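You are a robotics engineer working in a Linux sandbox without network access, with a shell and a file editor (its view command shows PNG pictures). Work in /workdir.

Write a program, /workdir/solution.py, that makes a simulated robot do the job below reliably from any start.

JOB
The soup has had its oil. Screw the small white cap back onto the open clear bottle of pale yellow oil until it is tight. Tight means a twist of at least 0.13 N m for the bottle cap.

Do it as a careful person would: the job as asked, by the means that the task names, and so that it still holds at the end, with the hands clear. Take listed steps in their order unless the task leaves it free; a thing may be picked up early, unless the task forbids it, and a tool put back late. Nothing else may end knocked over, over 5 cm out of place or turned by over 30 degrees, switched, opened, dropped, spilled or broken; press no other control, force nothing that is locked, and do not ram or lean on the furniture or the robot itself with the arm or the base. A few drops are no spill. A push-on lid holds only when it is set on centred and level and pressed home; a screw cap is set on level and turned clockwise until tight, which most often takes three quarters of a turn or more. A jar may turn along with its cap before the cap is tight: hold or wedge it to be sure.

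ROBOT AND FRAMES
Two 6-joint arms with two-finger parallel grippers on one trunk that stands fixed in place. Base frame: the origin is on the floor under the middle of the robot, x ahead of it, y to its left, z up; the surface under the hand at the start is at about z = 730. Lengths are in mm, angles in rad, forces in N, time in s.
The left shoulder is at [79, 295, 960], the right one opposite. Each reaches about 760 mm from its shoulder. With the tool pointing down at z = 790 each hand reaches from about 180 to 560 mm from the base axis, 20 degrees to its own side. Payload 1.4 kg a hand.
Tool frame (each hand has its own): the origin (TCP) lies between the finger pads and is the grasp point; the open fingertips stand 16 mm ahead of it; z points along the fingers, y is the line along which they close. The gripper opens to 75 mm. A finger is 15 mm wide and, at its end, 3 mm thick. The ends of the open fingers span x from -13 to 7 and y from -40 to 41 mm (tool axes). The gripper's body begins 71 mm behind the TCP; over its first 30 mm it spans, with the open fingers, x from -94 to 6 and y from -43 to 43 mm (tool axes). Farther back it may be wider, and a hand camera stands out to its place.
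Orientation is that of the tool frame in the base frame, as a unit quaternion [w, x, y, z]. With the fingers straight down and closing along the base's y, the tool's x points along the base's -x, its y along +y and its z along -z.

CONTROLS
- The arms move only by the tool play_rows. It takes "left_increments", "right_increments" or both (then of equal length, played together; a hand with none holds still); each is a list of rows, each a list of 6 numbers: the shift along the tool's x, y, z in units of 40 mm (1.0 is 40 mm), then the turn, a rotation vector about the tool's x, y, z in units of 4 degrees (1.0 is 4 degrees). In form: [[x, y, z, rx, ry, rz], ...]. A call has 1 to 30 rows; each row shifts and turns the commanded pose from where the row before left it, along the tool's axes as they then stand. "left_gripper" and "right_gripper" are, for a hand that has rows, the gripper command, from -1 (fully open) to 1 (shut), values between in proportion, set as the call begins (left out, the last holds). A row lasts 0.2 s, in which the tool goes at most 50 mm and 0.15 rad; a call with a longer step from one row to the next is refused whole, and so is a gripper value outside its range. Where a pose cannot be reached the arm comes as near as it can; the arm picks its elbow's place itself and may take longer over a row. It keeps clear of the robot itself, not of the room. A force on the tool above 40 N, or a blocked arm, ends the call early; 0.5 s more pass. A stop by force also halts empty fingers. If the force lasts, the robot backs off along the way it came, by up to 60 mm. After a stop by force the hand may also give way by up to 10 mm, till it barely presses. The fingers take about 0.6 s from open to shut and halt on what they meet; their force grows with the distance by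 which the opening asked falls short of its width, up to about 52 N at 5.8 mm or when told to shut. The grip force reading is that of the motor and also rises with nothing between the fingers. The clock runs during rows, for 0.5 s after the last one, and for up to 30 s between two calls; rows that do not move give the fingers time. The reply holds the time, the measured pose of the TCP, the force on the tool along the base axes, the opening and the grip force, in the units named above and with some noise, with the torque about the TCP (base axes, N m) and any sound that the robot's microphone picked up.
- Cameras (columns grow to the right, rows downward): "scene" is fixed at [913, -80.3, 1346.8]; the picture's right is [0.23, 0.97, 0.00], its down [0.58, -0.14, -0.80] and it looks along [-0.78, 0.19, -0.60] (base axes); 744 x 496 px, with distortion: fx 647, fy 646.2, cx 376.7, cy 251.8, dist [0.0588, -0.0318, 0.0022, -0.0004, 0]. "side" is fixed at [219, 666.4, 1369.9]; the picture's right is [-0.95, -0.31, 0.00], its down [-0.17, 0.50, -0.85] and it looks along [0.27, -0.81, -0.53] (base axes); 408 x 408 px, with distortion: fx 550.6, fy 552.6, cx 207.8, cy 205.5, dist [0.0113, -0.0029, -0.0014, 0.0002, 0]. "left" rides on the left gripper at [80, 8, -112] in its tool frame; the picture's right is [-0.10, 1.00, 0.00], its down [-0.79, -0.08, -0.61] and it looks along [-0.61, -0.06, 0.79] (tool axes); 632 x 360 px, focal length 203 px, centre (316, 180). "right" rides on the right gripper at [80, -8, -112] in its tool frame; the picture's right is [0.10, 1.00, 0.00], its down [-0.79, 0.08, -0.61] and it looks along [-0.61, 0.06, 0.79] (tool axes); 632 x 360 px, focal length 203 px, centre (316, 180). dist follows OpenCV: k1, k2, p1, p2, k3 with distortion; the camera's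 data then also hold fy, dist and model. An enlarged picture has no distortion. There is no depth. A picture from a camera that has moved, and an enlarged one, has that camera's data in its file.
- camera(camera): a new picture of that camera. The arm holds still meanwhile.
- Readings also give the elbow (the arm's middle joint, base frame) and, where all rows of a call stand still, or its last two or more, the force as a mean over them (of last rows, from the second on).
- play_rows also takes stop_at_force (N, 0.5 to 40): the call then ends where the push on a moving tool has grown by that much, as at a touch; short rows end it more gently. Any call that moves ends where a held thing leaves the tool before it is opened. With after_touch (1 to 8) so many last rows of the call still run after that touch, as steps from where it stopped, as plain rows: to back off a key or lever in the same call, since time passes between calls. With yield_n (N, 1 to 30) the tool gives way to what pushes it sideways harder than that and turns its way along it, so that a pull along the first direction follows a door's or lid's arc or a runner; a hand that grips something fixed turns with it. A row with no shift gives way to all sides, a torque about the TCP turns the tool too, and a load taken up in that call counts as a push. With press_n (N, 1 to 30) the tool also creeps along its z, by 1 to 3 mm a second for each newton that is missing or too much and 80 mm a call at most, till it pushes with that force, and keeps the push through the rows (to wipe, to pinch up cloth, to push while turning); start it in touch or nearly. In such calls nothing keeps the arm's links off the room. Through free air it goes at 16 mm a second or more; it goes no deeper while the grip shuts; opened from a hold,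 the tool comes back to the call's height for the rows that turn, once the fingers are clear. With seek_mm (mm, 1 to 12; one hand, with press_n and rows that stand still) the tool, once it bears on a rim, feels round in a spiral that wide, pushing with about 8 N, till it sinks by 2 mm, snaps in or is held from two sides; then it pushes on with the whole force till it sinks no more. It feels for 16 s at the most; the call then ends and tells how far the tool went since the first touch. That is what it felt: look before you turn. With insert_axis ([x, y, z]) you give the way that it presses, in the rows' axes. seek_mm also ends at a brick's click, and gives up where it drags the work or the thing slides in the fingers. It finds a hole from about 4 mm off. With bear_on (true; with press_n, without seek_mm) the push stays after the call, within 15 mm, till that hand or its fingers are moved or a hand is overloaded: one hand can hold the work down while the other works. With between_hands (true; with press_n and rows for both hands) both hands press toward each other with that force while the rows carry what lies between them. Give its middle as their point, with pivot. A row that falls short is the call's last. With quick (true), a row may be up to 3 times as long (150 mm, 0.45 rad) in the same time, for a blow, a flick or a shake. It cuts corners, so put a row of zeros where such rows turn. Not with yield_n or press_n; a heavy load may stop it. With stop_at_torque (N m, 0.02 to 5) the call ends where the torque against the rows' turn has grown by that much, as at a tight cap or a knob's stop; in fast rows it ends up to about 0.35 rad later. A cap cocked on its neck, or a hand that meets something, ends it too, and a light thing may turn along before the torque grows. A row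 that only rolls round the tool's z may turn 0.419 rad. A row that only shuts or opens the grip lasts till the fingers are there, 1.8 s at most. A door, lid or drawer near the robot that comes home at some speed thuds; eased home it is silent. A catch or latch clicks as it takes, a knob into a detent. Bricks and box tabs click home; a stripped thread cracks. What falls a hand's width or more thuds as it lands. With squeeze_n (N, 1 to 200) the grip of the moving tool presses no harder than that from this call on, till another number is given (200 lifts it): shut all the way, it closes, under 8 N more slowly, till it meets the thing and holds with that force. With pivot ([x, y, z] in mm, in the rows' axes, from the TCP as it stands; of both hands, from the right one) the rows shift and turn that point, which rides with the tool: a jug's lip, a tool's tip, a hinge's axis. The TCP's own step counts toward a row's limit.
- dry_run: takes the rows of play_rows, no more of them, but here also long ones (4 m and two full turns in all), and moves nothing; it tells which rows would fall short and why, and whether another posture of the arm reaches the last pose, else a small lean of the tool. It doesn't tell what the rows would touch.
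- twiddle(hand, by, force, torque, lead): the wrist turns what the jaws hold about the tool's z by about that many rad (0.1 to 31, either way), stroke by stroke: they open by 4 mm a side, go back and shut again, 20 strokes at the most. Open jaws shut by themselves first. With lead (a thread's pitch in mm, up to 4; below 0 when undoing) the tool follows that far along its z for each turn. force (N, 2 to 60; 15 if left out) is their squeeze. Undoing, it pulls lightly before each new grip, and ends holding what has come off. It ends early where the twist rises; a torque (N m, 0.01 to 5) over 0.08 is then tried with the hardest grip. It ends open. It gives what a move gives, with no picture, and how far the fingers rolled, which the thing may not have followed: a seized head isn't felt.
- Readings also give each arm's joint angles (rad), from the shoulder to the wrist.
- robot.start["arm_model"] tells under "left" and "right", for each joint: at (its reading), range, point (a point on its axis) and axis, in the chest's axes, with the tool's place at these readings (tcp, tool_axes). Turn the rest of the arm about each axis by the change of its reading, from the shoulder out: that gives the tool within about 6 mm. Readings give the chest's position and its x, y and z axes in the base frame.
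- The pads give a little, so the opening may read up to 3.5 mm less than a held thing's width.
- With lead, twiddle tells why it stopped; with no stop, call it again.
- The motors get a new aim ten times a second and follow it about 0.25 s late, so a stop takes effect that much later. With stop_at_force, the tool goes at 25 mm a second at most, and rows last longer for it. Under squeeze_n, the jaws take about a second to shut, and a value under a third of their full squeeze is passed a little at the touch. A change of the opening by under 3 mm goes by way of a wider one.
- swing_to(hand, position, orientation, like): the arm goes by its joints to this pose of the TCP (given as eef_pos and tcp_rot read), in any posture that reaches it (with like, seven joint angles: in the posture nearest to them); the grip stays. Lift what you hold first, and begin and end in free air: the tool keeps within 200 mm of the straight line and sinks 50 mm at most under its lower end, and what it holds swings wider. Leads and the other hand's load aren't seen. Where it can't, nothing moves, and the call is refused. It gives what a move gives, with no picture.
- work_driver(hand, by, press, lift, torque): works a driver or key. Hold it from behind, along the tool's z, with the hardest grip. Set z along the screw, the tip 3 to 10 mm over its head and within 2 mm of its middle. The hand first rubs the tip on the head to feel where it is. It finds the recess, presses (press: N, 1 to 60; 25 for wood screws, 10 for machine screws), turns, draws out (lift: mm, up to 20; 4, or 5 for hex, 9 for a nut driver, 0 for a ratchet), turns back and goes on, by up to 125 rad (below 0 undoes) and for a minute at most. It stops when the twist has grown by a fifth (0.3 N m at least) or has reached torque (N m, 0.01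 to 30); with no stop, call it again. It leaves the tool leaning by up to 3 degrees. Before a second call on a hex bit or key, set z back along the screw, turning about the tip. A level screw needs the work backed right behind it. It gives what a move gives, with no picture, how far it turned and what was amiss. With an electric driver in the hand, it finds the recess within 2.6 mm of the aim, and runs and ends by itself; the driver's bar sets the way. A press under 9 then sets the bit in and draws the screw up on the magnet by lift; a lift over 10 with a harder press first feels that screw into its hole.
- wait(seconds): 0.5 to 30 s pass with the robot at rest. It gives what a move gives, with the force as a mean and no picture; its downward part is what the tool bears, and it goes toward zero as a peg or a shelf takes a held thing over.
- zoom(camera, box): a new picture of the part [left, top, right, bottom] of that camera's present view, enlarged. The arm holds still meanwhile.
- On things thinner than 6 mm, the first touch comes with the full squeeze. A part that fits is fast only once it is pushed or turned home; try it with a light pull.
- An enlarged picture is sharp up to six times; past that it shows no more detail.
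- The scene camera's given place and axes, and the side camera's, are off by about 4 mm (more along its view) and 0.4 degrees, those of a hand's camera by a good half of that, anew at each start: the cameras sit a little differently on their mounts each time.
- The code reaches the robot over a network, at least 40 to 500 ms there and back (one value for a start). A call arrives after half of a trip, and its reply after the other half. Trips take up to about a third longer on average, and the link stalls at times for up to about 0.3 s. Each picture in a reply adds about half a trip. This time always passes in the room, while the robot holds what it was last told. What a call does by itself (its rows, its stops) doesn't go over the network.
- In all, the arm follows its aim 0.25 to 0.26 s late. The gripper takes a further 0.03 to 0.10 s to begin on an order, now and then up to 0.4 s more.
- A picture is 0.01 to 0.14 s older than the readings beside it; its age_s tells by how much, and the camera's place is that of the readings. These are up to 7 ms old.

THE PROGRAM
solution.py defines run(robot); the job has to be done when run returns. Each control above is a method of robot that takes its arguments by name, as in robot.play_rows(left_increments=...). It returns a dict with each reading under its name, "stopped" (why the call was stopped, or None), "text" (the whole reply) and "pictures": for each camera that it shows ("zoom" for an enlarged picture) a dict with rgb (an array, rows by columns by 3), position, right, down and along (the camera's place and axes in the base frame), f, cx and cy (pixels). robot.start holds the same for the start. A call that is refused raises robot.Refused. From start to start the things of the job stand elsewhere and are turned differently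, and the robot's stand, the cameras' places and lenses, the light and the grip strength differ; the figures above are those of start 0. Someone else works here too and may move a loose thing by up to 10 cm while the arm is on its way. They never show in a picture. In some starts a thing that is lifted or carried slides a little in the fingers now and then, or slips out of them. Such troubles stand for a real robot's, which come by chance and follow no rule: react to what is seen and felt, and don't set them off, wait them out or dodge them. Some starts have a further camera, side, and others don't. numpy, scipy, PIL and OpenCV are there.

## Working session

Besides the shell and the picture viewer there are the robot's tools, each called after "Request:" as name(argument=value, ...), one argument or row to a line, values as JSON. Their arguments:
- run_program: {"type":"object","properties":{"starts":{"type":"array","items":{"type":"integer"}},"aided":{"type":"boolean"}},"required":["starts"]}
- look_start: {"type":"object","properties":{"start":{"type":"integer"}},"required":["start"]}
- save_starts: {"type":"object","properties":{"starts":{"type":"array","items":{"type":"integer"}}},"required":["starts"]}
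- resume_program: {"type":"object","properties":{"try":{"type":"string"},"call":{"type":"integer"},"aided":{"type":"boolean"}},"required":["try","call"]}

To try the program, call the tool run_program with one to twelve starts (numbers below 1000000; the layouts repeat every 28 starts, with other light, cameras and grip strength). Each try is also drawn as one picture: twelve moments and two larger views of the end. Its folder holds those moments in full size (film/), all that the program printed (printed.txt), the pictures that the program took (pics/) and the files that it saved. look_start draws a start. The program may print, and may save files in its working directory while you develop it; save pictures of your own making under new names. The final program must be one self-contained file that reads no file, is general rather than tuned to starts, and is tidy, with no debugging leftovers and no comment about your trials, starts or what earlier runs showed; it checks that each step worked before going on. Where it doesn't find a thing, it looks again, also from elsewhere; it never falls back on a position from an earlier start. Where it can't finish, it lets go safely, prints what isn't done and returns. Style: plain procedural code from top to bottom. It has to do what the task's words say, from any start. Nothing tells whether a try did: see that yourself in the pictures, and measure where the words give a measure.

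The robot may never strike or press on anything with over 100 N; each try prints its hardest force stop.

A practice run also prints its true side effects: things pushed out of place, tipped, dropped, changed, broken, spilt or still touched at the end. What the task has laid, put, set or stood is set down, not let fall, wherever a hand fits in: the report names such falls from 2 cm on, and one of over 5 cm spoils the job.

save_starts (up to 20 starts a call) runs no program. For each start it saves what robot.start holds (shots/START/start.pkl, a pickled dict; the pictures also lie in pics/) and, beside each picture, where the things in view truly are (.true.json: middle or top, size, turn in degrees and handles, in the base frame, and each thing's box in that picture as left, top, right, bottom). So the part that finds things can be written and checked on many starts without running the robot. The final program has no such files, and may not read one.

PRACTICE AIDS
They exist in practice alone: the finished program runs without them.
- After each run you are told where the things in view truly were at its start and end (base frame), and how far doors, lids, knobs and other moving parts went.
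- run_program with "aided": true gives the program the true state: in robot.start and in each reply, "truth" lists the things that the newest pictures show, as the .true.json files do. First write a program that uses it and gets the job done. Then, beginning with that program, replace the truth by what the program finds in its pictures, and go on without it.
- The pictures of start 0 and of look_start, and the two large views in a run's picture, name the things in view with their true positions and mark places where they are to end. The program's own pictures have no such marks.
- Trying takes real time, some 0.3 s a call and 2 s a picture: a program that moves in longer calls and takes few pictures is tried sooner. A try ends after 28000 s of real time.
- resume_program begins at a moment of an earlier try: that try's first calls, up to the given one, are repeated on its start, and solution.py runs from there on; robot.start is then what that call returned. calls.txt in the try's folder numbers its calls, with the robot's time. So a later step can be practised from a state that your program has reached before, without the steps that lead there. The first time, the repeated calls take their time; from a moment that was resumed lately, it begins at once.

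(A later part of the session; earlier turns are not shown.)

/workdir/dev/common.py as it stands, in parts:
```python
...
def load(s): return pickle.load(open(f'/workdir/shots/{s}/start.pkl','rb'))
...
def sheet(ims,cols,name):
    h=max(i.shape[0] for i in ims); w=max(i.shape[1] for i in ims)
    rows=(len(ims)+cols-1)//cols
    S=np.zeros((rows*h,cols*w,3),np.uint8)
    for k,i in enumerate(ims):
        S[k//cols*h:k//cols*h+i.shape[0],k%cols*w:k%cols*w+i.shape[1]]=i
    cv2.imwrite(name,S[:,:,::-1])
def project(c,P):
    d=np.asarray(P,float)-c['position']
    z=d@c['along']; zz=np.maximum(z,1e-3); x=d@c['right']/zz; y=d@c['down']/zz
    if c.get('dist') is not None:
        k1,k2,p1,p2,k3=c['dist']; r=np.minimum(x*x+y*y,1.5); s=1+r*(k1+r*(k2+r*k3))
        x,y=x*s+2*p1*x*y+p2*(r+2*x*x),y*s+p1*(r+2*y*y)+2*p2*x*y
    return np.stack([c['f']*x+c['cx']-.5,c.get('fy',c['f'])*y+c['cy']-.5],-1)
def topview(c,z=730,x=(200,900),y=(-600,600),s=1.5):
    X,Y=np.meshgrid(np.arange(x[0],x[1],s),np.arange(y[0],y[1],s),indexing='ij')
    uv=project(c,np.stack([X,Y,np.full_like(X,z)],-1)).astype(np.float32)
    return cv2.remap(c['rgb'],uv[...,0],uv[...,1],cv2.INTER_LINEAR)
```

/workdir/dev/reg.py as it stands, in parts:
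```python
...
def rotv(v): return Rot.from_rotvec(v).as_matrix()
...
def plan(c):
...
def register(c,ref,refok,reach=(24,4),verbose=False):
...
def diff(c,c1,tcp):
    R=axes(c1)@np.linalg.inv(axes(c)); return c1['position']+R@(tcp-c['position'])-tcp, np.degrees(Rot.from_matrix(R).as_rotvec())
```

```bash
cd /workdir; grep err runs/005_start0/printed.txt | head -14; cd dev; python3 -c "
from reg import *
np.set_printoptions(precision=1,suppress=True,linewidth=200)
for s in (10,11):
    st,out=pickle.load(open(f'../runs/005_start{s}/out.pkl','rb'))
    ref,ok,_=plan(st['pictures']['scene']); print(s)
    for k,(n,a,r) in enumerate(out):
        if n=='camera' and (k>16 or k<2):
            h=a['camera']; c0=r['pictures'][h]; p=np.array(out[k-1][2][h+'_eef_pos'])
            c,m,e=register(c0,ref,ok); print(h,p,np.array(out[k-1][2][h+'_joint angles']),m,round(e,2),*diff(c0,c,p))
"
```

```text
left [380. 200. 900.] err [-1.9  3.   1.3] [0.23 0.23 0.11] F [-4.7, 2.4, -1.8] [0.01, -0.01, -0.01] t 1.9
left [382. 200. 900.] err [-1.3  2.2  1.6] [0.11 0.   0.11] F [-5.2, 1.4, -0.8] [0.06, 0.01, -0.02] t 3.0
left [384. 200. 900.] err [-1.3  1.8  0.9] [ 0.11 -0.11  0.11] F [-3.8, 0.9, -1.2] [0.06, 0.0, 0.0] t 4.2
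left [386. 200. 900.] err [-0.2  1.3  1.2] [ 0.   -0.34  0.11] F [-4.0, 1.0, -0.4] [0.01, -0.03, -0.02] t 5.3
left [386. 200. 898.] err [0.1 1.1 2.4] [ 0.   -0.34  0.11] F [-2.9, 0.7, -0.7] [0.04, -0.03, 0.0] t 6.5
left [386. 200. 896.] err [0.7 1.1 3.9] [ 0.   -0.34  0.11] F [-2.0, 0.9, 0.8] [0.01, 0.02, 0.0] t 7.6
left [386. 200. 894.] err [2.6 0.5 4.7] [-0.11 -0.69  0.11] F [0.1, -0.1, 1.3] [0.05, -0.02, 0.02] t 8.7
left [386. 202. 894.] err [ 2.5 -0.1  4.4] [-0.11 -0.69  0.23] F [0.5, -0.1, 2.0] [0.07, 0.06, 0.01] t 9.8
left [386. 204. 894.] err [ 0.4 -1.3  2.2] [ 0.11 -0.23  0.23] F [-3.5, 0.3, 0.9] [0.05, 0.0, 0.04] t 11.0
left [420. 150. 900.] err [0.1 1.8 1.6] [-0.1  -0.45  0.51] F [-6.4, 3.0, -1.4] [0.01, -0.05, 0.05] t 12.9
left [420. 150. 900.] err [ 1.   0.6 -4.1] [0.33 0.47 0.62] F [5.6, -2.1, 0.7] [-0.01, 0.03, 0.05] t 15.4
left [420. 150. 900.] err [-0.1 -1.  -3.1] [ 0.15  0.49 -0.55] F [2.3, -2.2, -0.2] [0.0, 0.02, -0.04] t 19.5
left [420. 150. 900.] err [ 0.7  1.8 -3.1] [0.51 0.81 0.56] F [4.7, -1.2, -0.3] [0.02, 0.03, 0.03] t 22.3
left [420. 150. 900.] err [-0.1 -0.8 -2.3] [ 0.3   0.54 -0.14] F [6.9, -2.7, -0.5] [0.01, 0.0, -0.01] t 24.2
10
left [377.7 200.  900.8] [0.3 0.4 0.  1.6 1.1 1.6 0.3] 370 0.37 [ 1.4 -4.4 -1.4] [-0.7  0.3 -0.5]
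left [386.  201.9 897.5] [0.3 0.5 0.  1.6 1.1 1.6 0.3] 367 0.34 [ 1.6 -4.5 -1.7] [-0.7  0.3 -0.5]
left [419.7 150.7 903.2] [ 0.4  0.7  0.   1.3  1.2  1.6 -0. ] 437 0.36 [ 2.8 -2.3 -2.6] [-0.5  0.2 -0.1]
left [419.6 151.1 896.4] [ 0.5  0.6  0.   1.3  1.2  1.6 -0.7] 236 0.19 [ 1.6 -1.3 -3.7] [-0.4  0.4 -0.2]
left [418.  147.8 896.6] [0.3 0.6 0.  1.3 1.2 1.6 0.7] 337 0.28 [ 3.  -4.1 -1.7] [-0.7  0.5 -0.5]
left [420.8 151.7 897.2] [ 0.4  0.3  0.   1.7  0.7  1.6 -0. ] 311 0.34 [ 1.6 -1.7 -2.8] [ 0.   0.4 -0.4]
left [419.6 149.7 898.7] [ 0.4  0.1  0.   2.2  0.2  1.5 -0. ] 224 0.28 [ 0.5 -2.8 -2.6] [ 0.5  0.2 -0.7]
left [536.8 127.4 902. ] [ 0.3  0.6  0.   1.4  0.6  1.6 -0. ] 103 0.19 [ 0.9 -3.  -1.7] [ 0.1  0.4 -1. ]
left [541.6 126.2 807.8] [ 0.3  0.8  0.   1.5  0.3  1.6 -0. ] 144 0.23 [ 1.1 -2.  -1.7] [ 0.1  0.5 -1. ]
left [539.2 128.6 804.9] [ 0.3  1.   0.   1.   0.8  1.6 -0. ] 159 0.21 [ 1.8 -2.3 -1.9] [-0.2  0.5 -0.8]
left [598. 148. 794.] [ 0.3  0.9  0.   1.3  0.3  1.5 -0.1] 104 0.19 [ 0.9 -1.4 -2.6] [ 0.2  0.5 -0.9]
left [597.9 149.8 888.7] [ 0.3  0.8  0.   1.1  0.6  1.5 -0.1] 54 0.14 [ 0.9 -2.2 -2.8] [ 0.3  0.5 -0.8]
left [451.2 197.1 947.1] [0.2 0.5 0.  1.3 1.2 1.6 0.2] 328 0.32 [ 1.7 -5.2 -1.8] [-0.5  0.6 -0.7]
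left [332.  331.3 989.8] [-0.1  0.2  0.   1.6  1.4  1.6 -0.1] 401 0.44 [ 1.4 -5.7 -2.3] [-1.1 -0.1 -0.5]
right [ 349.1  -52.3 1000.3] [0.7 0.3 0.  1.4 1.1 1.6 0.2] 360 0.31 [ 7.3 -3.  -3.5] [-1.9  1.8  0.8]
right [421.4  49.6 985.4] [0.8 0.9 0.  0.5 1.4 1.7 0.2] 385 0.28 [  5.2  -5.7 -10.8] [-2.9  2.5  0.8]
right [450.9 118.4 949.2] [0.9 0.7 0.  1.1 0.6 1.8 0.3] 244 0.33 [ 7.2 -5.  -9.8] [-2.7  1.6  0.9]
right [450.3 139.3 931.6] [0.9 0.6 0.  1.5 0.  1.9 0.2] 124 0.22 [  7.4  -4.4 -11.4] [-3.1  1.3  0.9]
right [449.6 139.1 944.8] [1.  0.8 0.  1.1 0.5 2.4 0.7] 101 0.26 [10.  -5.1 -7.5] [-3.1  1.3  0.9]
right [449.1 141.9 931.5] [ 0.8  0.6  0.   1.6 -0.   1.5 -0. ] 133 0.34 [  4.   -2.9 -12. ] [-2.8  1.3  1.1]
right [481.  139.3 946.3] [ 0.9  0.6  0.   1.6 -0.3  1.9  0.1] 0 9 [ 0. -0.  0.] [-0.  0. -0.]
right [348.9 -48.7 994.2] [0.7 0.3 0.  1.4 1.1 1.6 0.2] 356 0.3 [ 6.4 -2.2 -4. ] [-2.1  1.7  1. ]
11
left [378.3 200.8 904.6] [0.3 0.4 0.  1.6 1.1 1.6 0.3] 276 0.32 [6.7 0.2 0.6] [ 0.6  0.7 -5.1]
left [386.1 203.3 897.1] [0.3 0.5 0.  1.6 1.1 1.6 0.3] 270 0.35 [6.9 0.2 0.6] [ 0.6  0.7 -5.1]
left [420.1 150.3 902.5] [ 0.4  0.7  0.   1.3  1.2  1.6 -0. ] 334 0.47 [9.8 1.2 0.4] [ 0.7  0.5 -4.7]
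left [421.3 151.7 896. ] [ 0.5  0.6  0.   1.3  1.2  1.6 -0.7] 379 0.28 [12.6 -1.4  0.4] [ 0.6  0.7 -4.8]
left [418.9 149.2 895.7] [0.3 0.6 0.  1.3 1.2 1.6 0.7] 325 0.39 [5.  0.4 0.2] [ 0.6  0.9 -5.2]
left [420.4 151.3 896.4] [ 0.4  0.4  0.   1.7  0.7  1.6 -0. ] 344 0.42 [ 8.4  2.  -1.9] [ 2.3  0.2 -4.3]
left [421.2 149.4 896.7] [ 0.4  0.1  0.   2.2  0.2  1.5 -0. ] 252 0.29 [ 7.6  0.7 -3.9] [ 3.6 -0.3 -3.8]
left [538.  127.8 902. ] [ 0.3  0.6  0.   1.3  0.6  1.6 -0. ] 301 0.28 [ 7.3 -0.9 -2.1] [ 2.9  0.2 -4.4]
left [540.6 128.2 807.8] [ 0.3  0.8  0.   1.5  0.3  1.6 -0. ] 210 0.27 [ 7.6 -0.7 -2.3] [ 3.   0.3 -4.4]
left [540.2 127.6 805.1] [ 0.3  1.   0.   1.   0.8  1.6 -0. ] 253 0.33 [ 8.1 -0.1 -0.7] [ 2.   0.6 -4.8]
left [595.1 148.4 792.4] [ 0.3  0.9  0.   1.3  0.3  1.5 -0.1] 205 0.37 [ 7.4 -1.3 -3.6] [ 3.2  0.4 -4.1]
left [597.1 149.6 890.9] [ 0.3  0.8  0.   1.1  0.6  1.5 -0.1] 292 0.21 [ 7.4 -1.9 -4.1] [ 3.2  0.3 -4.1]
left [451.6 197.  944.7] [0.2 0.5 0.  1.3 1.2 1.6 0.2] 373 0.36 [ 5.6 -1.2 -0.6] [ 1.3  0.9 -5. ]
left [332.5 328.6 990. ] [-0.1  0.2  0.   1.6  1.4  1.6 -0.1] 302 0.34 [ 6.2 -2.3 -1. ] [ 0.   0.6 -5. ]
right [ 343.7  -48.3 1001.7] [0.7 0.3 0.  1.4 1.1 1.6 0.2] 352 0.46 [2.7 2.5 5.9] [ 0.2 -2.6  0.2]
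right [418.4  47.3 981.1] [0.8 0.9 0.  0.4 1.4 1.7 0.2] 230 0.47 [-96.4  -4.3  10.6] [ 1.2 -3.4 -0. ]
right [450.8 120.7 951.3] [0.9 0.7 0.  1.1 0.6 1.8 0.3] 239 0.21 [1.9 0.8 4.8] [ 0.4 -2.3 -0.3]
right [450.4 140.4 933.2] [0.9 0.6 0.  1.5 0.  1.9 0.2] 13 0.64 [-4.2 -2.  14.6] [-0.2 -1.2 -0.4]
right [450.8 138.8 944. ] [1.  0.8 0.  1.1 0.5 2.4 0.7] 203 0.32 [ 0.3 -0.5  4.4] [ 0.8 -2.  -0.2]
right [448.6 142.  932.6] [ 0.8  0.6  0.   1.6 -0.   1.5 -0. ] 0 9 [203.6 266.2 -97. ] [-63.8  25.3 -19.3]
right [481.6 138.5 947.5] [ 0.9  0.6  0.   1.6 -0.3  1.9  0.1] 0 9 [0. 0. 0.] [ 0. -0.  0.]
right [350.4 -48.  993.3] [0.7 0.3 0.  1.4 1.1 1.6 0.2] 347 0.45 [3.1 2.5 5.7] [ 0.2 -2.7  0.2]
```

```bash
cd /workdir/dev; python3 -c "
from reg import *; from kin import *
np.set_printoptions(precision=1,suppress=True,linewidth=200)
def pose(r,h): return np.array(r[h+'_eef_pos']),Rot.from_quat(r[h+'_tcp_rot'],scalar_first=True).as_matrix()
for s in (0,11):
    st,out=pickle.load(open(f'../runs/005_start{s}/out.pkl','rb'))
    arms={h:Arm(st['arm_model'][h]) for h in ('left','right')}; cmd={h:pose(st,h) for h in arms}; prev={h:arms[h].at for h in arms}
    for k,(n,a,r) in enumerate(out):
        if n=='play_rows':
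            h=list(a)[0].split('_')[0]; p,R=cmd[h]
            for row in a[h+'_increments']: p=p+R@np.array(row[:3])*40; R=R@rotv(np.radians(np.array(row[3:])*4))
            cmd[h]=p,R; q=np.array(r[h+'_joint angles'])[J]; qc,e=arms[h].ik(p,R,q)
            p1,R1=arms[h].fk(q); p2,R2=pose(r,h)
            print(h[0],'moved',np.round((q-prev[h])*1000).astype(int),'cmd-q',np.round((qc-q)*1000).astype(int),'fkerr',p1-p2); prev[h]=q
"
```

```text
l moved [  14  247   17 -250   -5   12] cmd-q [ 4  6 -6 -7 -2  4] fkerr [-0.7 -0.4 -0.4]
l moved [  0   5 -11   0   0   0] cmd-q [ 3  8 -6 -4 -2  3] fkerr [-0.4 -0.4 -0.1]
l moved [ -2   7 -10   0   0   0] cmd-q [ 3  8 -7  0 -2  1] fkerr [0.2 0.  0.5]
l moved [  0   7 -11   0   0   0] cmd-q [ 2  9 -6  3 -2  0] fkerr [-0.1 -0.2  0.2]
l moved [ 0  4  0 -2  0  0] cmd-q [ 2  7 -1 -2 -2  0] fkerr [-0.2 -0.1 -0.4]
l moved [ 0  1  0 -1  0  0] cmd-q [ 2  7  5 -8 -2  0] fkerr [-0.6 -0.1 -0.3]
l moved [  0   2   0 -11   0   0] cmd-q [ 2  7 10 -5 -2  0] fkerr [-0.1 -0.2 -0.1]
l moved [-4  0  0  0  0 -2] cmd-q [ 1  5 13 -5 -2 -3] fkerr [ 0.4 -0.2  0.2]
l moved [-1  0 11 -2  0 -2] cmd-q [-3  3  5 -5 -2 -6] fkerr [-0.1  0.2  0. ]
l moved [ 137  197 -330  129    0 -293] cmd-q [ 5 10 -9  7 -2 -4] fkerr [0.3 0.2 0. ]
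l moved [  75  -28   71  -26    0 -709] cmd-q [  3 -17  10  -2  -2  -8] fkerr [0.3 0.  0.1]
l moved [-141    6  -14    6   -4 1409] cmd-q [ -4 -13   8  -2   2   6] fkerr [ 0.1 -0.7  0.1]
l moved [  61 -283  421 -479   -9 -704] cmd-q [  4 -17  12 -10  -4  -4] fkerr [ 0.3 -0.  -0.2]
l moved [  -2 -255  431 -530  -22   -3] cmd-q [ -2 -10   8  -8   0   1] fkerr [0.1 0.  0.4]
l moved [ -43  534 -825  445   22   24] cmd-q [ -5  13 -15  11   6   8] fkerr [-0.2 -0.1 -0.4]
l moved [   0  134  171 -309    2    2] cmd-q [-5 10  9 -5  4  6] fkerr [-0.2 -0.2 -0.3]
l moved [  -2  233 -484  515    4    5] cmd-q [-2 14 -7  5  3  1] fkerr [-0.1  0.3  0.1]
l moved [ -73  -74  271 -517  -34  -54] cmd-q [ -7 -17  12 -10 -11  -9] fkerr [-0.2 -0.2  0.2]
l moved [  -4 -117 -183  300  -10   -3] cmd-q [ -3 -14  -9   8  -1  -6] fkerr [ 0.3 -0.5  0.5]
l moved [ -17 -270  143  559   87  302] cmd-q [ -6 -12   1   4   3   3] fkerr [-0.3  0.2 -0.4]
l moved [-337 -367  343  180  -35 -325] cmd-q [-6 -4 -1 10 -3 -6] fkerr [-0.2  0.1  0.4]
r moved [  -6   67 -143 -256   61 -538] cmd-q [-2  7 -8 -6  3 -1] fkerr [-0.5  0.  -0.7]
r moved [  52  658 -976  309   12   47] cmd-q [  6  17 -28  18  11   9] fkerr [ 0.3 -0.5 -0.1]
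r moved [  98 -213  648 -825  162   23] cmd-q [  3 -23  15 -11   8  -2] fkerr [-0.5 -0.  -0.4]
r moved [  52  -84  385 -554  101  -39] cmd-q [  4 -23  19 -18   9  -6] fkerr [ 0.3 -0.1  0.2]
r moved [  98  182 -410  470  486  463] cmd-q [  3  16 -10   8   8   8] fkerr [-0.1  0.1  0. ]
r moved [-180 -217  480 -550 -849 -696] cmd-q [ -3 -19   9  -3  -5   0] fkerr [ 0.2 -0.2 -0.2]
r moved [  49   33   42 -251  363  143] cmd-q [ 2  9  8 -7  7  5] fkerr [-0.3  0.5  0. ]
r moved [-169 -340 -171 1393 -268   64] cmd-q [ -2 -12  -6   2  -4  -6] fkerr [-0.1 -0.3 -0.3]
l moved [-273  153  119 -271   -1 -271] cmd-q [-1 15 -2 -9 -2 -1] fkerr [-0.1 -0.2  0. ]
l moved [-2 11 -5  0  0  0] cmd-q [ 0 11 -7 -6 -2 -2] fkerr [ 0.3  0.4 -0.3]
l moved [  0   8 -12   0   0   0] cmd-q [-2 10 -6 -3 -2 -4] fkerr [-0.1  0.2  0.4]
l moved [ 0  7 -7  0  0 -2] cmd-q [ -3  10 -10   1  -2  -3] fkerr [ 0.1 -0.1 -0. ]
l moved [-2  2  0 -2  0 -2] cmd-q [-1 10 -4 -4 -2 -1] fkerr [-0.5  0.2 -0. ]
l moved [ 0  0  0 -5  0  0] cmd-q [-1 12  1 -7 -2 -1] fkerr [-0.2  0.1 -0.1]
l moved [ 0  4  0 -7  0  0] cmd-q [-1 10  7 -7 -2 -1] fkerr [-0.1  0.1  0.1]
l moved [-5  0  5 -4  0 -5] cmd-q [-1  8  4 -4 -2 -1] fkerr [ 0.2  0.4 -0.5]
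l moved [-3  0  3  0  0 -3] cmd-q [-3  6  4 -5 -2 -3] fkerr [ 0.2 -0.2 -0.1]
l moved [ 141  204 -338  135   -2 -290] cmd-q [ 1  6 -2  0  0 -4] fkerr [-0.1  0.  -0.7]
l moved [  68  -33   80  -33    0 -714] cmd-q [  6 -17   9  -2   0  -3] fkerr [ 0.4 -0.1 -0.2]
l moved [-138   10  -16   12    0 1412] cmd-q [ -3 -16   8  -7   0   9] fkerr [-0.   0.1  0.3]
l moved [  63 -286  423 -485   -9 -696] cmd-q [  2 -17  11 -10  -6 -10] fkerr [ 0.1  0.  -0.2]
l moved [  -4 -248  427 -533  -17   -7] cmd-q [ -2 -17  10  -4  -7  -1] fkerr [0.3 0.5 0.1]
l moved [ -43  527 -822  449   17   26] cmd-q [ -4  13 -15  11   4   4] fkerr [ 0.3 -0.1  0.3]
l moved [  -4  126  182 -309    0    2] cmd-q [ 0 18 -2 -6  4  2] fkerr [-0.2  0.9 -0.1]
l moved [   4  237 -489  510    4    1] cmd-q [ -3  18 -14   9   3   1] fkerr [0.  0.  0.3]
l moved [ -75  -80  286 -524  -39  -59] cmd-q [ -7  -7 -10   2  -6  -3] fkerr [ 0.2 -0.3  0.6]
l moved [  -4 -108 -207  321   -2    0] cmd-q [ -3 -13  -7  -1  -4  -3] fkerr [-0.2 -0.  -0.7]
l moved [ -17 -260  134  555   84  302] cmd-q [ -5 -22  12  -1   3   5] fkerr [-0.1 -0.  -0. ]
l moved [-339 -369  340  189  -36 -320] cmd-q [ -4 -11  14  -4  -2  -9] fkerr [0.1 0.5 0.3]
r moved [ -13   22  -96 -267   62 -542] cmd-q [-12   9  -4 -10   0 -17] fkerr [0.3 0.  0.2]
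r moved [   44   681 -1012   344    14    40] cmd-q [  4  -3  11 -21   6   0] fkerr [-0.2 -0.4 -0.4]
r moved [  96 -238  698 -875  157   19] cmd-q [  3 -19   6   0   8  -7] fkerr [0.2 0.1 0.3]
r moved [  54  -87  384 -551  107  -44] cmd-q [  2 -16  10  -9   3  -6] fkerr [ 0.4 -0.3  0.2]
r moved [  94  196 -429  488  481  468] cmd-q [ 5  9  0 -3  7  3] fkerr [0.6 0.  0. ]
r moved [-176 -226  492 -556 -853 -696] cmd-q [ -4 -17   7  -7  -2  -5] fkerr [-0.4 -0.1 -0.7]
r moved [  44   30   40 -245  365  139] cmd-q [  6  14   8 -17   9   4] fkerr [0.1 0.3 0.9]
r moved [-163 -332 -171 1376 -267   61] cmd-q [ -5 -15  -6   9  -4  -4] fkerr [-0.1  0.1  0.1]
```

```bash
cd /workdir; cat > solution.py <<'E'
import pickle, time
import numpy as np
from scipy.spatial.transform import Rotation as Rot
def rotv(v): return Rot.from_rotvec(v).as_matrix()
def tool(heading,tilt):
    return rotv([0,0,np.radians(heading)])@rotv([0,-np.radians(tilt),0])@np.diag([-1.,1,-1])
def quat(R): return list(Rot.from_matrix(R).as_quat(scalar_first=True))
def run(robot):
    out=[]
    c=robot.start['pictures']['scene']
    def shot(r,half,off):
        d=np.array(r['left_eef_pos'])+off-c['position']; u=c['f']*(d@c['right'])/(d@c['along'])+c['cx']; v=c['f']*(d@c['down'])/(d@c['along'])+c['cy']
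        z=robot.zoom(camera='scene',box=[int(u-half*1.2),int(max(0,v-half)),int(u+half*1.2),int(v+half)])
        out.append((r,z['pictures']['zoom'],robot.camera(camera='left')['pictures']['left']))
    r=robot.swing_to(hand='left',position=[400,200,900],orientation=quat(tool(0,0)))
    shot(r,160,[0,0,130])
    r=robot.play_rows(left_increments=[[0]*6]*4,left_gripper=0)
    shot(r,80,[0,0,50])
    r=robot.swing_to(hand='left',position=[400,200,900],orientation=quat(tool(-90,0)))
    shot(r,160,[0,0,130])
    shot(r,80,[0,0,50])
    r=robot.play_rows(left_increments=[[0]*6]*4,left_gripper=1)
    r=robot.swing_to(hand='left',position=[400,200,900],orientation=quat(tool(0,0)))
    shot(r,80,[0,0,50])
    pickle.dump((robot.start,out),open('out.pkl','wb'))
E
```

```text
(no output)
```

Request:
run_program(
  starts=[5],
)

```text
start 5: the program ran to its end; ended at 15 s after 15 calls; force stops 0; side effects: none; picture: runs/006_start5/film.png
truly, at the start (base frame, mm): almond oil bottle middle [400.0, 44.0, 802.0], turned -14.0 degrees; marrow piece middle [411.0, -191.0, 825.0], turned 90.0 degrees; green pepper piece middle [439.0, -152.0, 824.0], turned 90.0 degrees; cabbage piece middle [455.0, -124.0, 825.0], turned 90.0 degrees; tomato piece middle [434.0, -195.0, 821.0], turned 90.0 degrees; marrow piece middle [450.0, -173.0, 823.0], turned 90.0 degrees; cabbage piece middle [468.0, -150.0, 825.0], turned 90.0 degrees; onion piece middle [471.0, -105.0, 823.0], turned 90.0 degrees; onion piece middle [478.0, -130.0, 823.0], turned 90.0 degrees; marrow piece middle [448.0, -231.0, 824.0], turned 90.0 degrees; marrow piece middle [486.0, -160.0, 825.0], turned 90.0 degrees; bottle cap middle [402.0, -306.0, 867.0], turned 87.0 degrees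; tomato piece middle [478.0, -193.0, 820.0], turned 90.0 degrees; tomato piece middle [501.0, -140.0, 822.0], turned 90.0 degrees; pumpkin piece middle [506.0, -112.0, 822.0], turned 90.0 degrees; onion piece middle [476.0, -228.0, 823.0], turned 90.0 degrees
truly, at the end (base frame, mm): almond oil bottle middle [400.0, 44.0, 802.0], turned -14.0 degrees; marrow piece middle [411.0, -191.0, 825.0], turned 90.0 degrees; green pepper piece middle [439.0, -152.0, 824.0], turned 90.0 degrees; cabbage piece middle [455.0, -124.0, 825.0], turned 90.0 degrees; salt shaker middle [360.0, 370.0, 774.0], turned 100.0 degrees; tomato piece middle [434.0, -195.0, 821.0], turned 90.0 degrees; marrow piece middle [450.0, -173.0, 823.0], turned 90.0 degrees; cabbage piece middle [468.0, -150.0, 825.0], turned 90.0 degrees; onion piece middle [471.0, -105.0, 823.0], turned 90.0 degrees; onion piece middle [478.0, -130.0, 823.0], turned 90.0 degrees; bottle cap middle [540.0, 90.0, 738.0], turned 90.0 degrees; marrow piece middle [448.0, -231.0, 824.0], turned 90.0 degrees; marrow piece middle [486.0, -160.0, 825.0], turned 90.0 degrees; bottle cap middle [402.0, -306.0, 867.0], turned 87.0 degrees; tomato piece middle [478.0, -193.0, 820.0], turned 90.0 degrees; tomato piece middle [501.0, -140.0, 822.0], turned 90.0 degrees
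```

```bash
cd /workdir/dev; python3 -c "
from reg import *
st,out=pickle.load(open(glob.glob('../runs/*_start5/out.pkl')[-1],'rb'))
ref,ok,_=plan(st['pictures']['scene'])
ims=[]
for k,(r,z,l) in enumerate(out):
    p=np.array(r['left_eef_pos']); R=Rot.from_quat(r['left_tcp_rot'],scalar_first=True).as_matrix()
    c,n,e=register(l,ref,ok); a,b=diff(l,c,p); p=p+a; R=rotv(np.radians(b))@R; print(n,a,b,r['left_grip_width'])
    side=k in(2,3); s=0.6 if k in (0,2) else 0.3
    U,V=np.meshgrid((np.arange(500)-250)*s,40-(np.arange(600)[::-1])*s)
    P=np.stack([U,0*U,V],-1) if side else np.stack([0*U-(44 if k==0 else 0),U,V],-1)
    uv=project(z,p+P@R.T).astype(np.float32); im=cv2.remap(z['rgb'],uv[...,0],uv[...,1],cv2.INTER_LINEAR)
    im=(255*(im/255.)**0.55).astype(np.uint8); g=50 if s>.5 else 20
    for u in range(-200,201,g):
        x=int(u/s+250); cv2.line(im,(x,0),(x,600),(0,160,0),1); cv2.putText(im,str(u),(x,595),0,.35,(255,255,0))
    for v in range(-400,41,g):
        y=int(599-(40-v)/s); cv2.line(im,(0,y),(500,y),(0,160,0),1); cv2.putText(im,str(v),(0,y),0,.35,(255,255,0))
    ims.append(im)
sheet(ims,3,'../v/a.png')
"
```

```text
105 [12.36613941 -4.76763635 -5.39112838] [ 1.50091844 -2.29766403 -0.74054407] 74.8
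106 [12.08859248 -4.92112845 -5.52183424] [ 1.47206073 -2.28887609 -0.72785502] 38.1
100 [  4.80508103 -10.22438512  -4.49828575] [ 0.57235036 -2.92279591 -0.4920471 ] 38.1
99 [  4.94536311 -10.14934236  -4.60677948] [ 0.56356111 -2.87774901 -0.49081573] 38.1
103 [11.98998666 -6.27645902 -5.22992137] [ 1.42897092 -2.36913462 -0.94272544] 0.1
```

View /workdir/v/a.png

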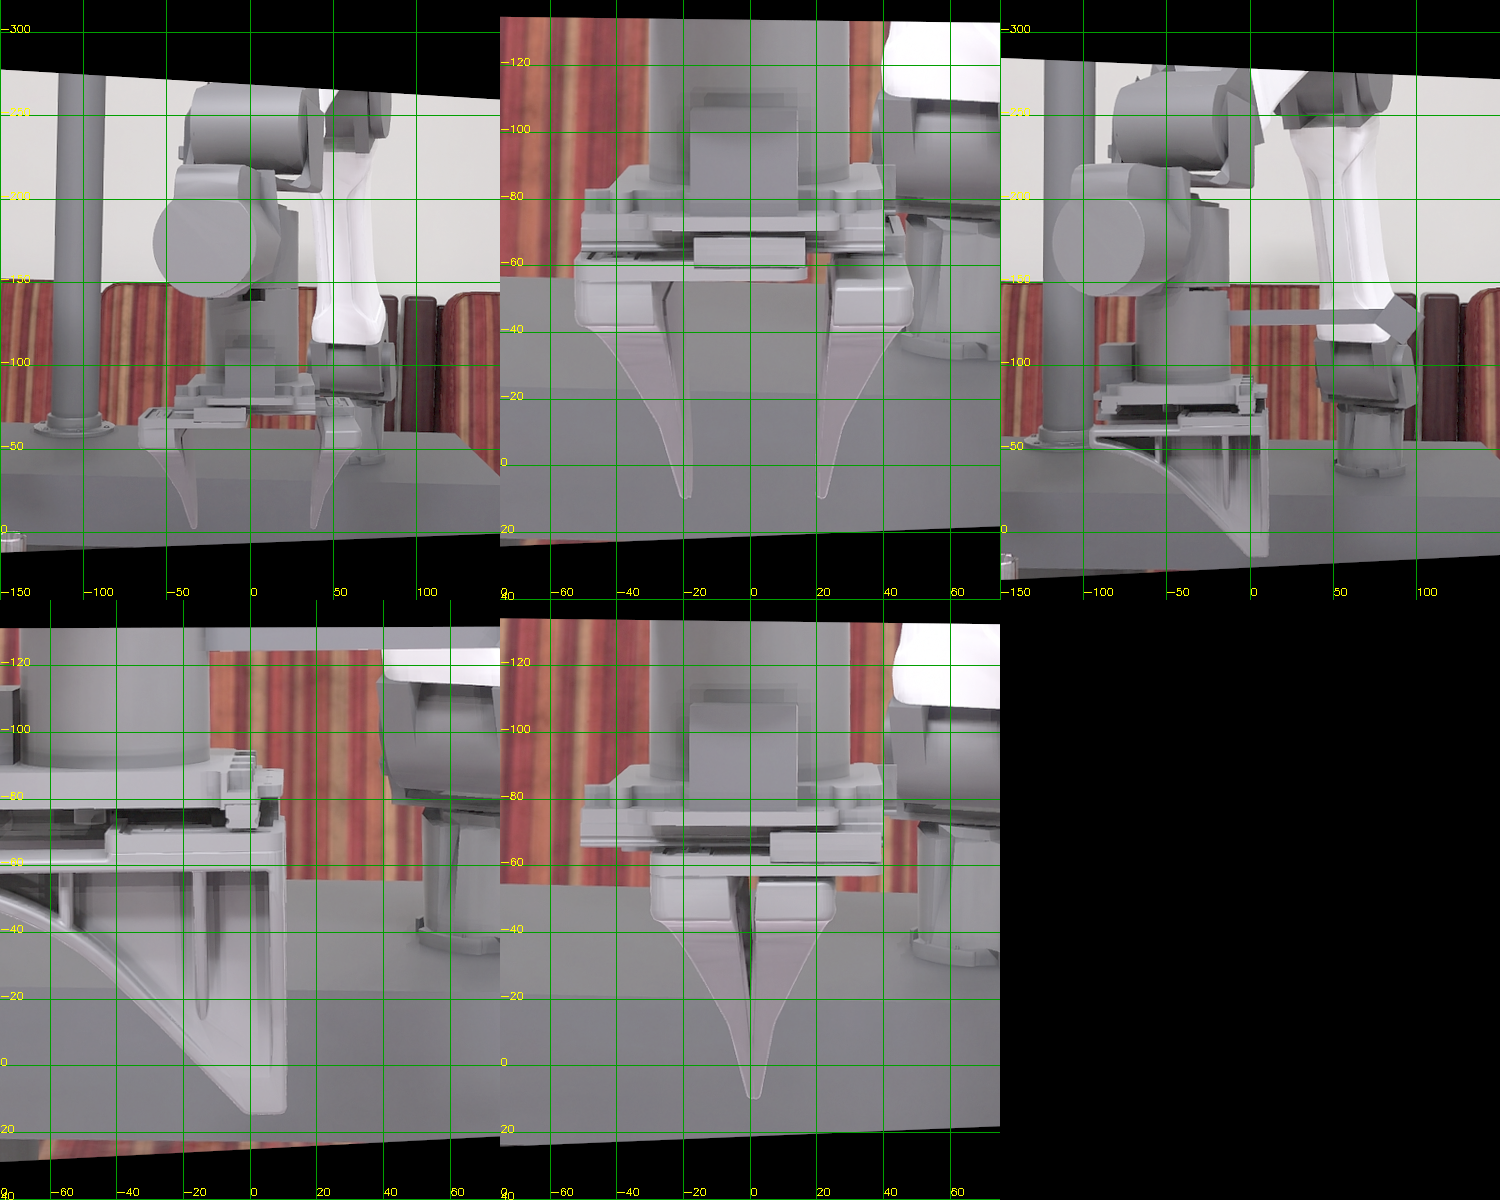

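```bash
cd /workdir/dev; python3 -c "
from reg import *
np.set_printoptions(precision=2,suppress=True,linewidth=200)
from scipy.ndimage import maximum_filter
for s,cam in ((22,'scene'),(25,'scene'),(20,'scene'),(5,'scene'),(0,'left')):
    d=load(s); a,ok,_=plan(d['pictures'][cam]); a=np.clip(a,-.05,.05)
    F=lambda x:np.fft.rfft2(x,(1200,1600))
    ac=np.fft.irfft2(np.abs(F(a))**2); ac=np.fft.fftshift(ac)[400:800,600:1000]; ac/=ac.max()
    pk=np.argwhere((ac==maximum_filter(ac,9))&(ac>0.12)); pk=pk[np.argsort(-ac[pk[:,0],pk[:,1]])][1:17:2]
    print(s,[(tuple(((p-200)*S).tolist()),round(float(ac[p[0],p[1]]),2)) for p in pk])
c=pickle.load(open('../runs/004_start0/out.pkl','rb'))[-1][2]['pictures']['left']
sheet([topview(c,x=(330,700),y=(0,400),s=0.6)],1,'../v/a.png')
"
```

```text
22 [((-1.5, 84.0), 0.64), ((-103.5, -9.0), 0.49), ((-105.0, 76.5), 0.49), ((-3.0, 169.5), 0.47), ((-102.0, -93.0), 0.38), ((-106.5, 160.5), 0.36), ((-4.5, 253.5), 0.33), ((-210.0, 151.5), 0.3)]
25 [((-1.5, 84.0), 0.62), ((-3.0, 166.5), 0.44), ((-105.0, 75.0), 0.42), ((-102.0, -9.0), 0.42), ((100.5, 91.5), 0.33), ((106.5, -157.5), 0.33), ((6.0, -250.5), 0.31), ((-207.0, 66.0), 0.26)]
20 [((60.0, -58.5), 0.48), ((-121.5, 115.5), 0.34), ((127.5, 21.0), 0.33), ((66.0, 79.5), 0.32), ((-6.0, -136.5), 0.28), ((187.5, -37.5), 0.26), ((-255.0, -42.0), 0.22), ((-193.5, -100.5), 0.21)]
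5 [((-1.5, 84.0), 0.22), ((-3.0, 168.0), 0.14), ((-37.5, -1.5), 0.14)]
0 [((-7.5, 85.5), 0.51), ((-15.0, 171.0), 0.35), ((-106.5, -16.5), 0.29), ((-97.5, -100.5), 0.28), ((22.5, -256.5), 0.25), ((-114.0, 69.0), 0.25), ((90.0, 186.0), 0.22), ((28.5, -25.5), 0.18)]
```

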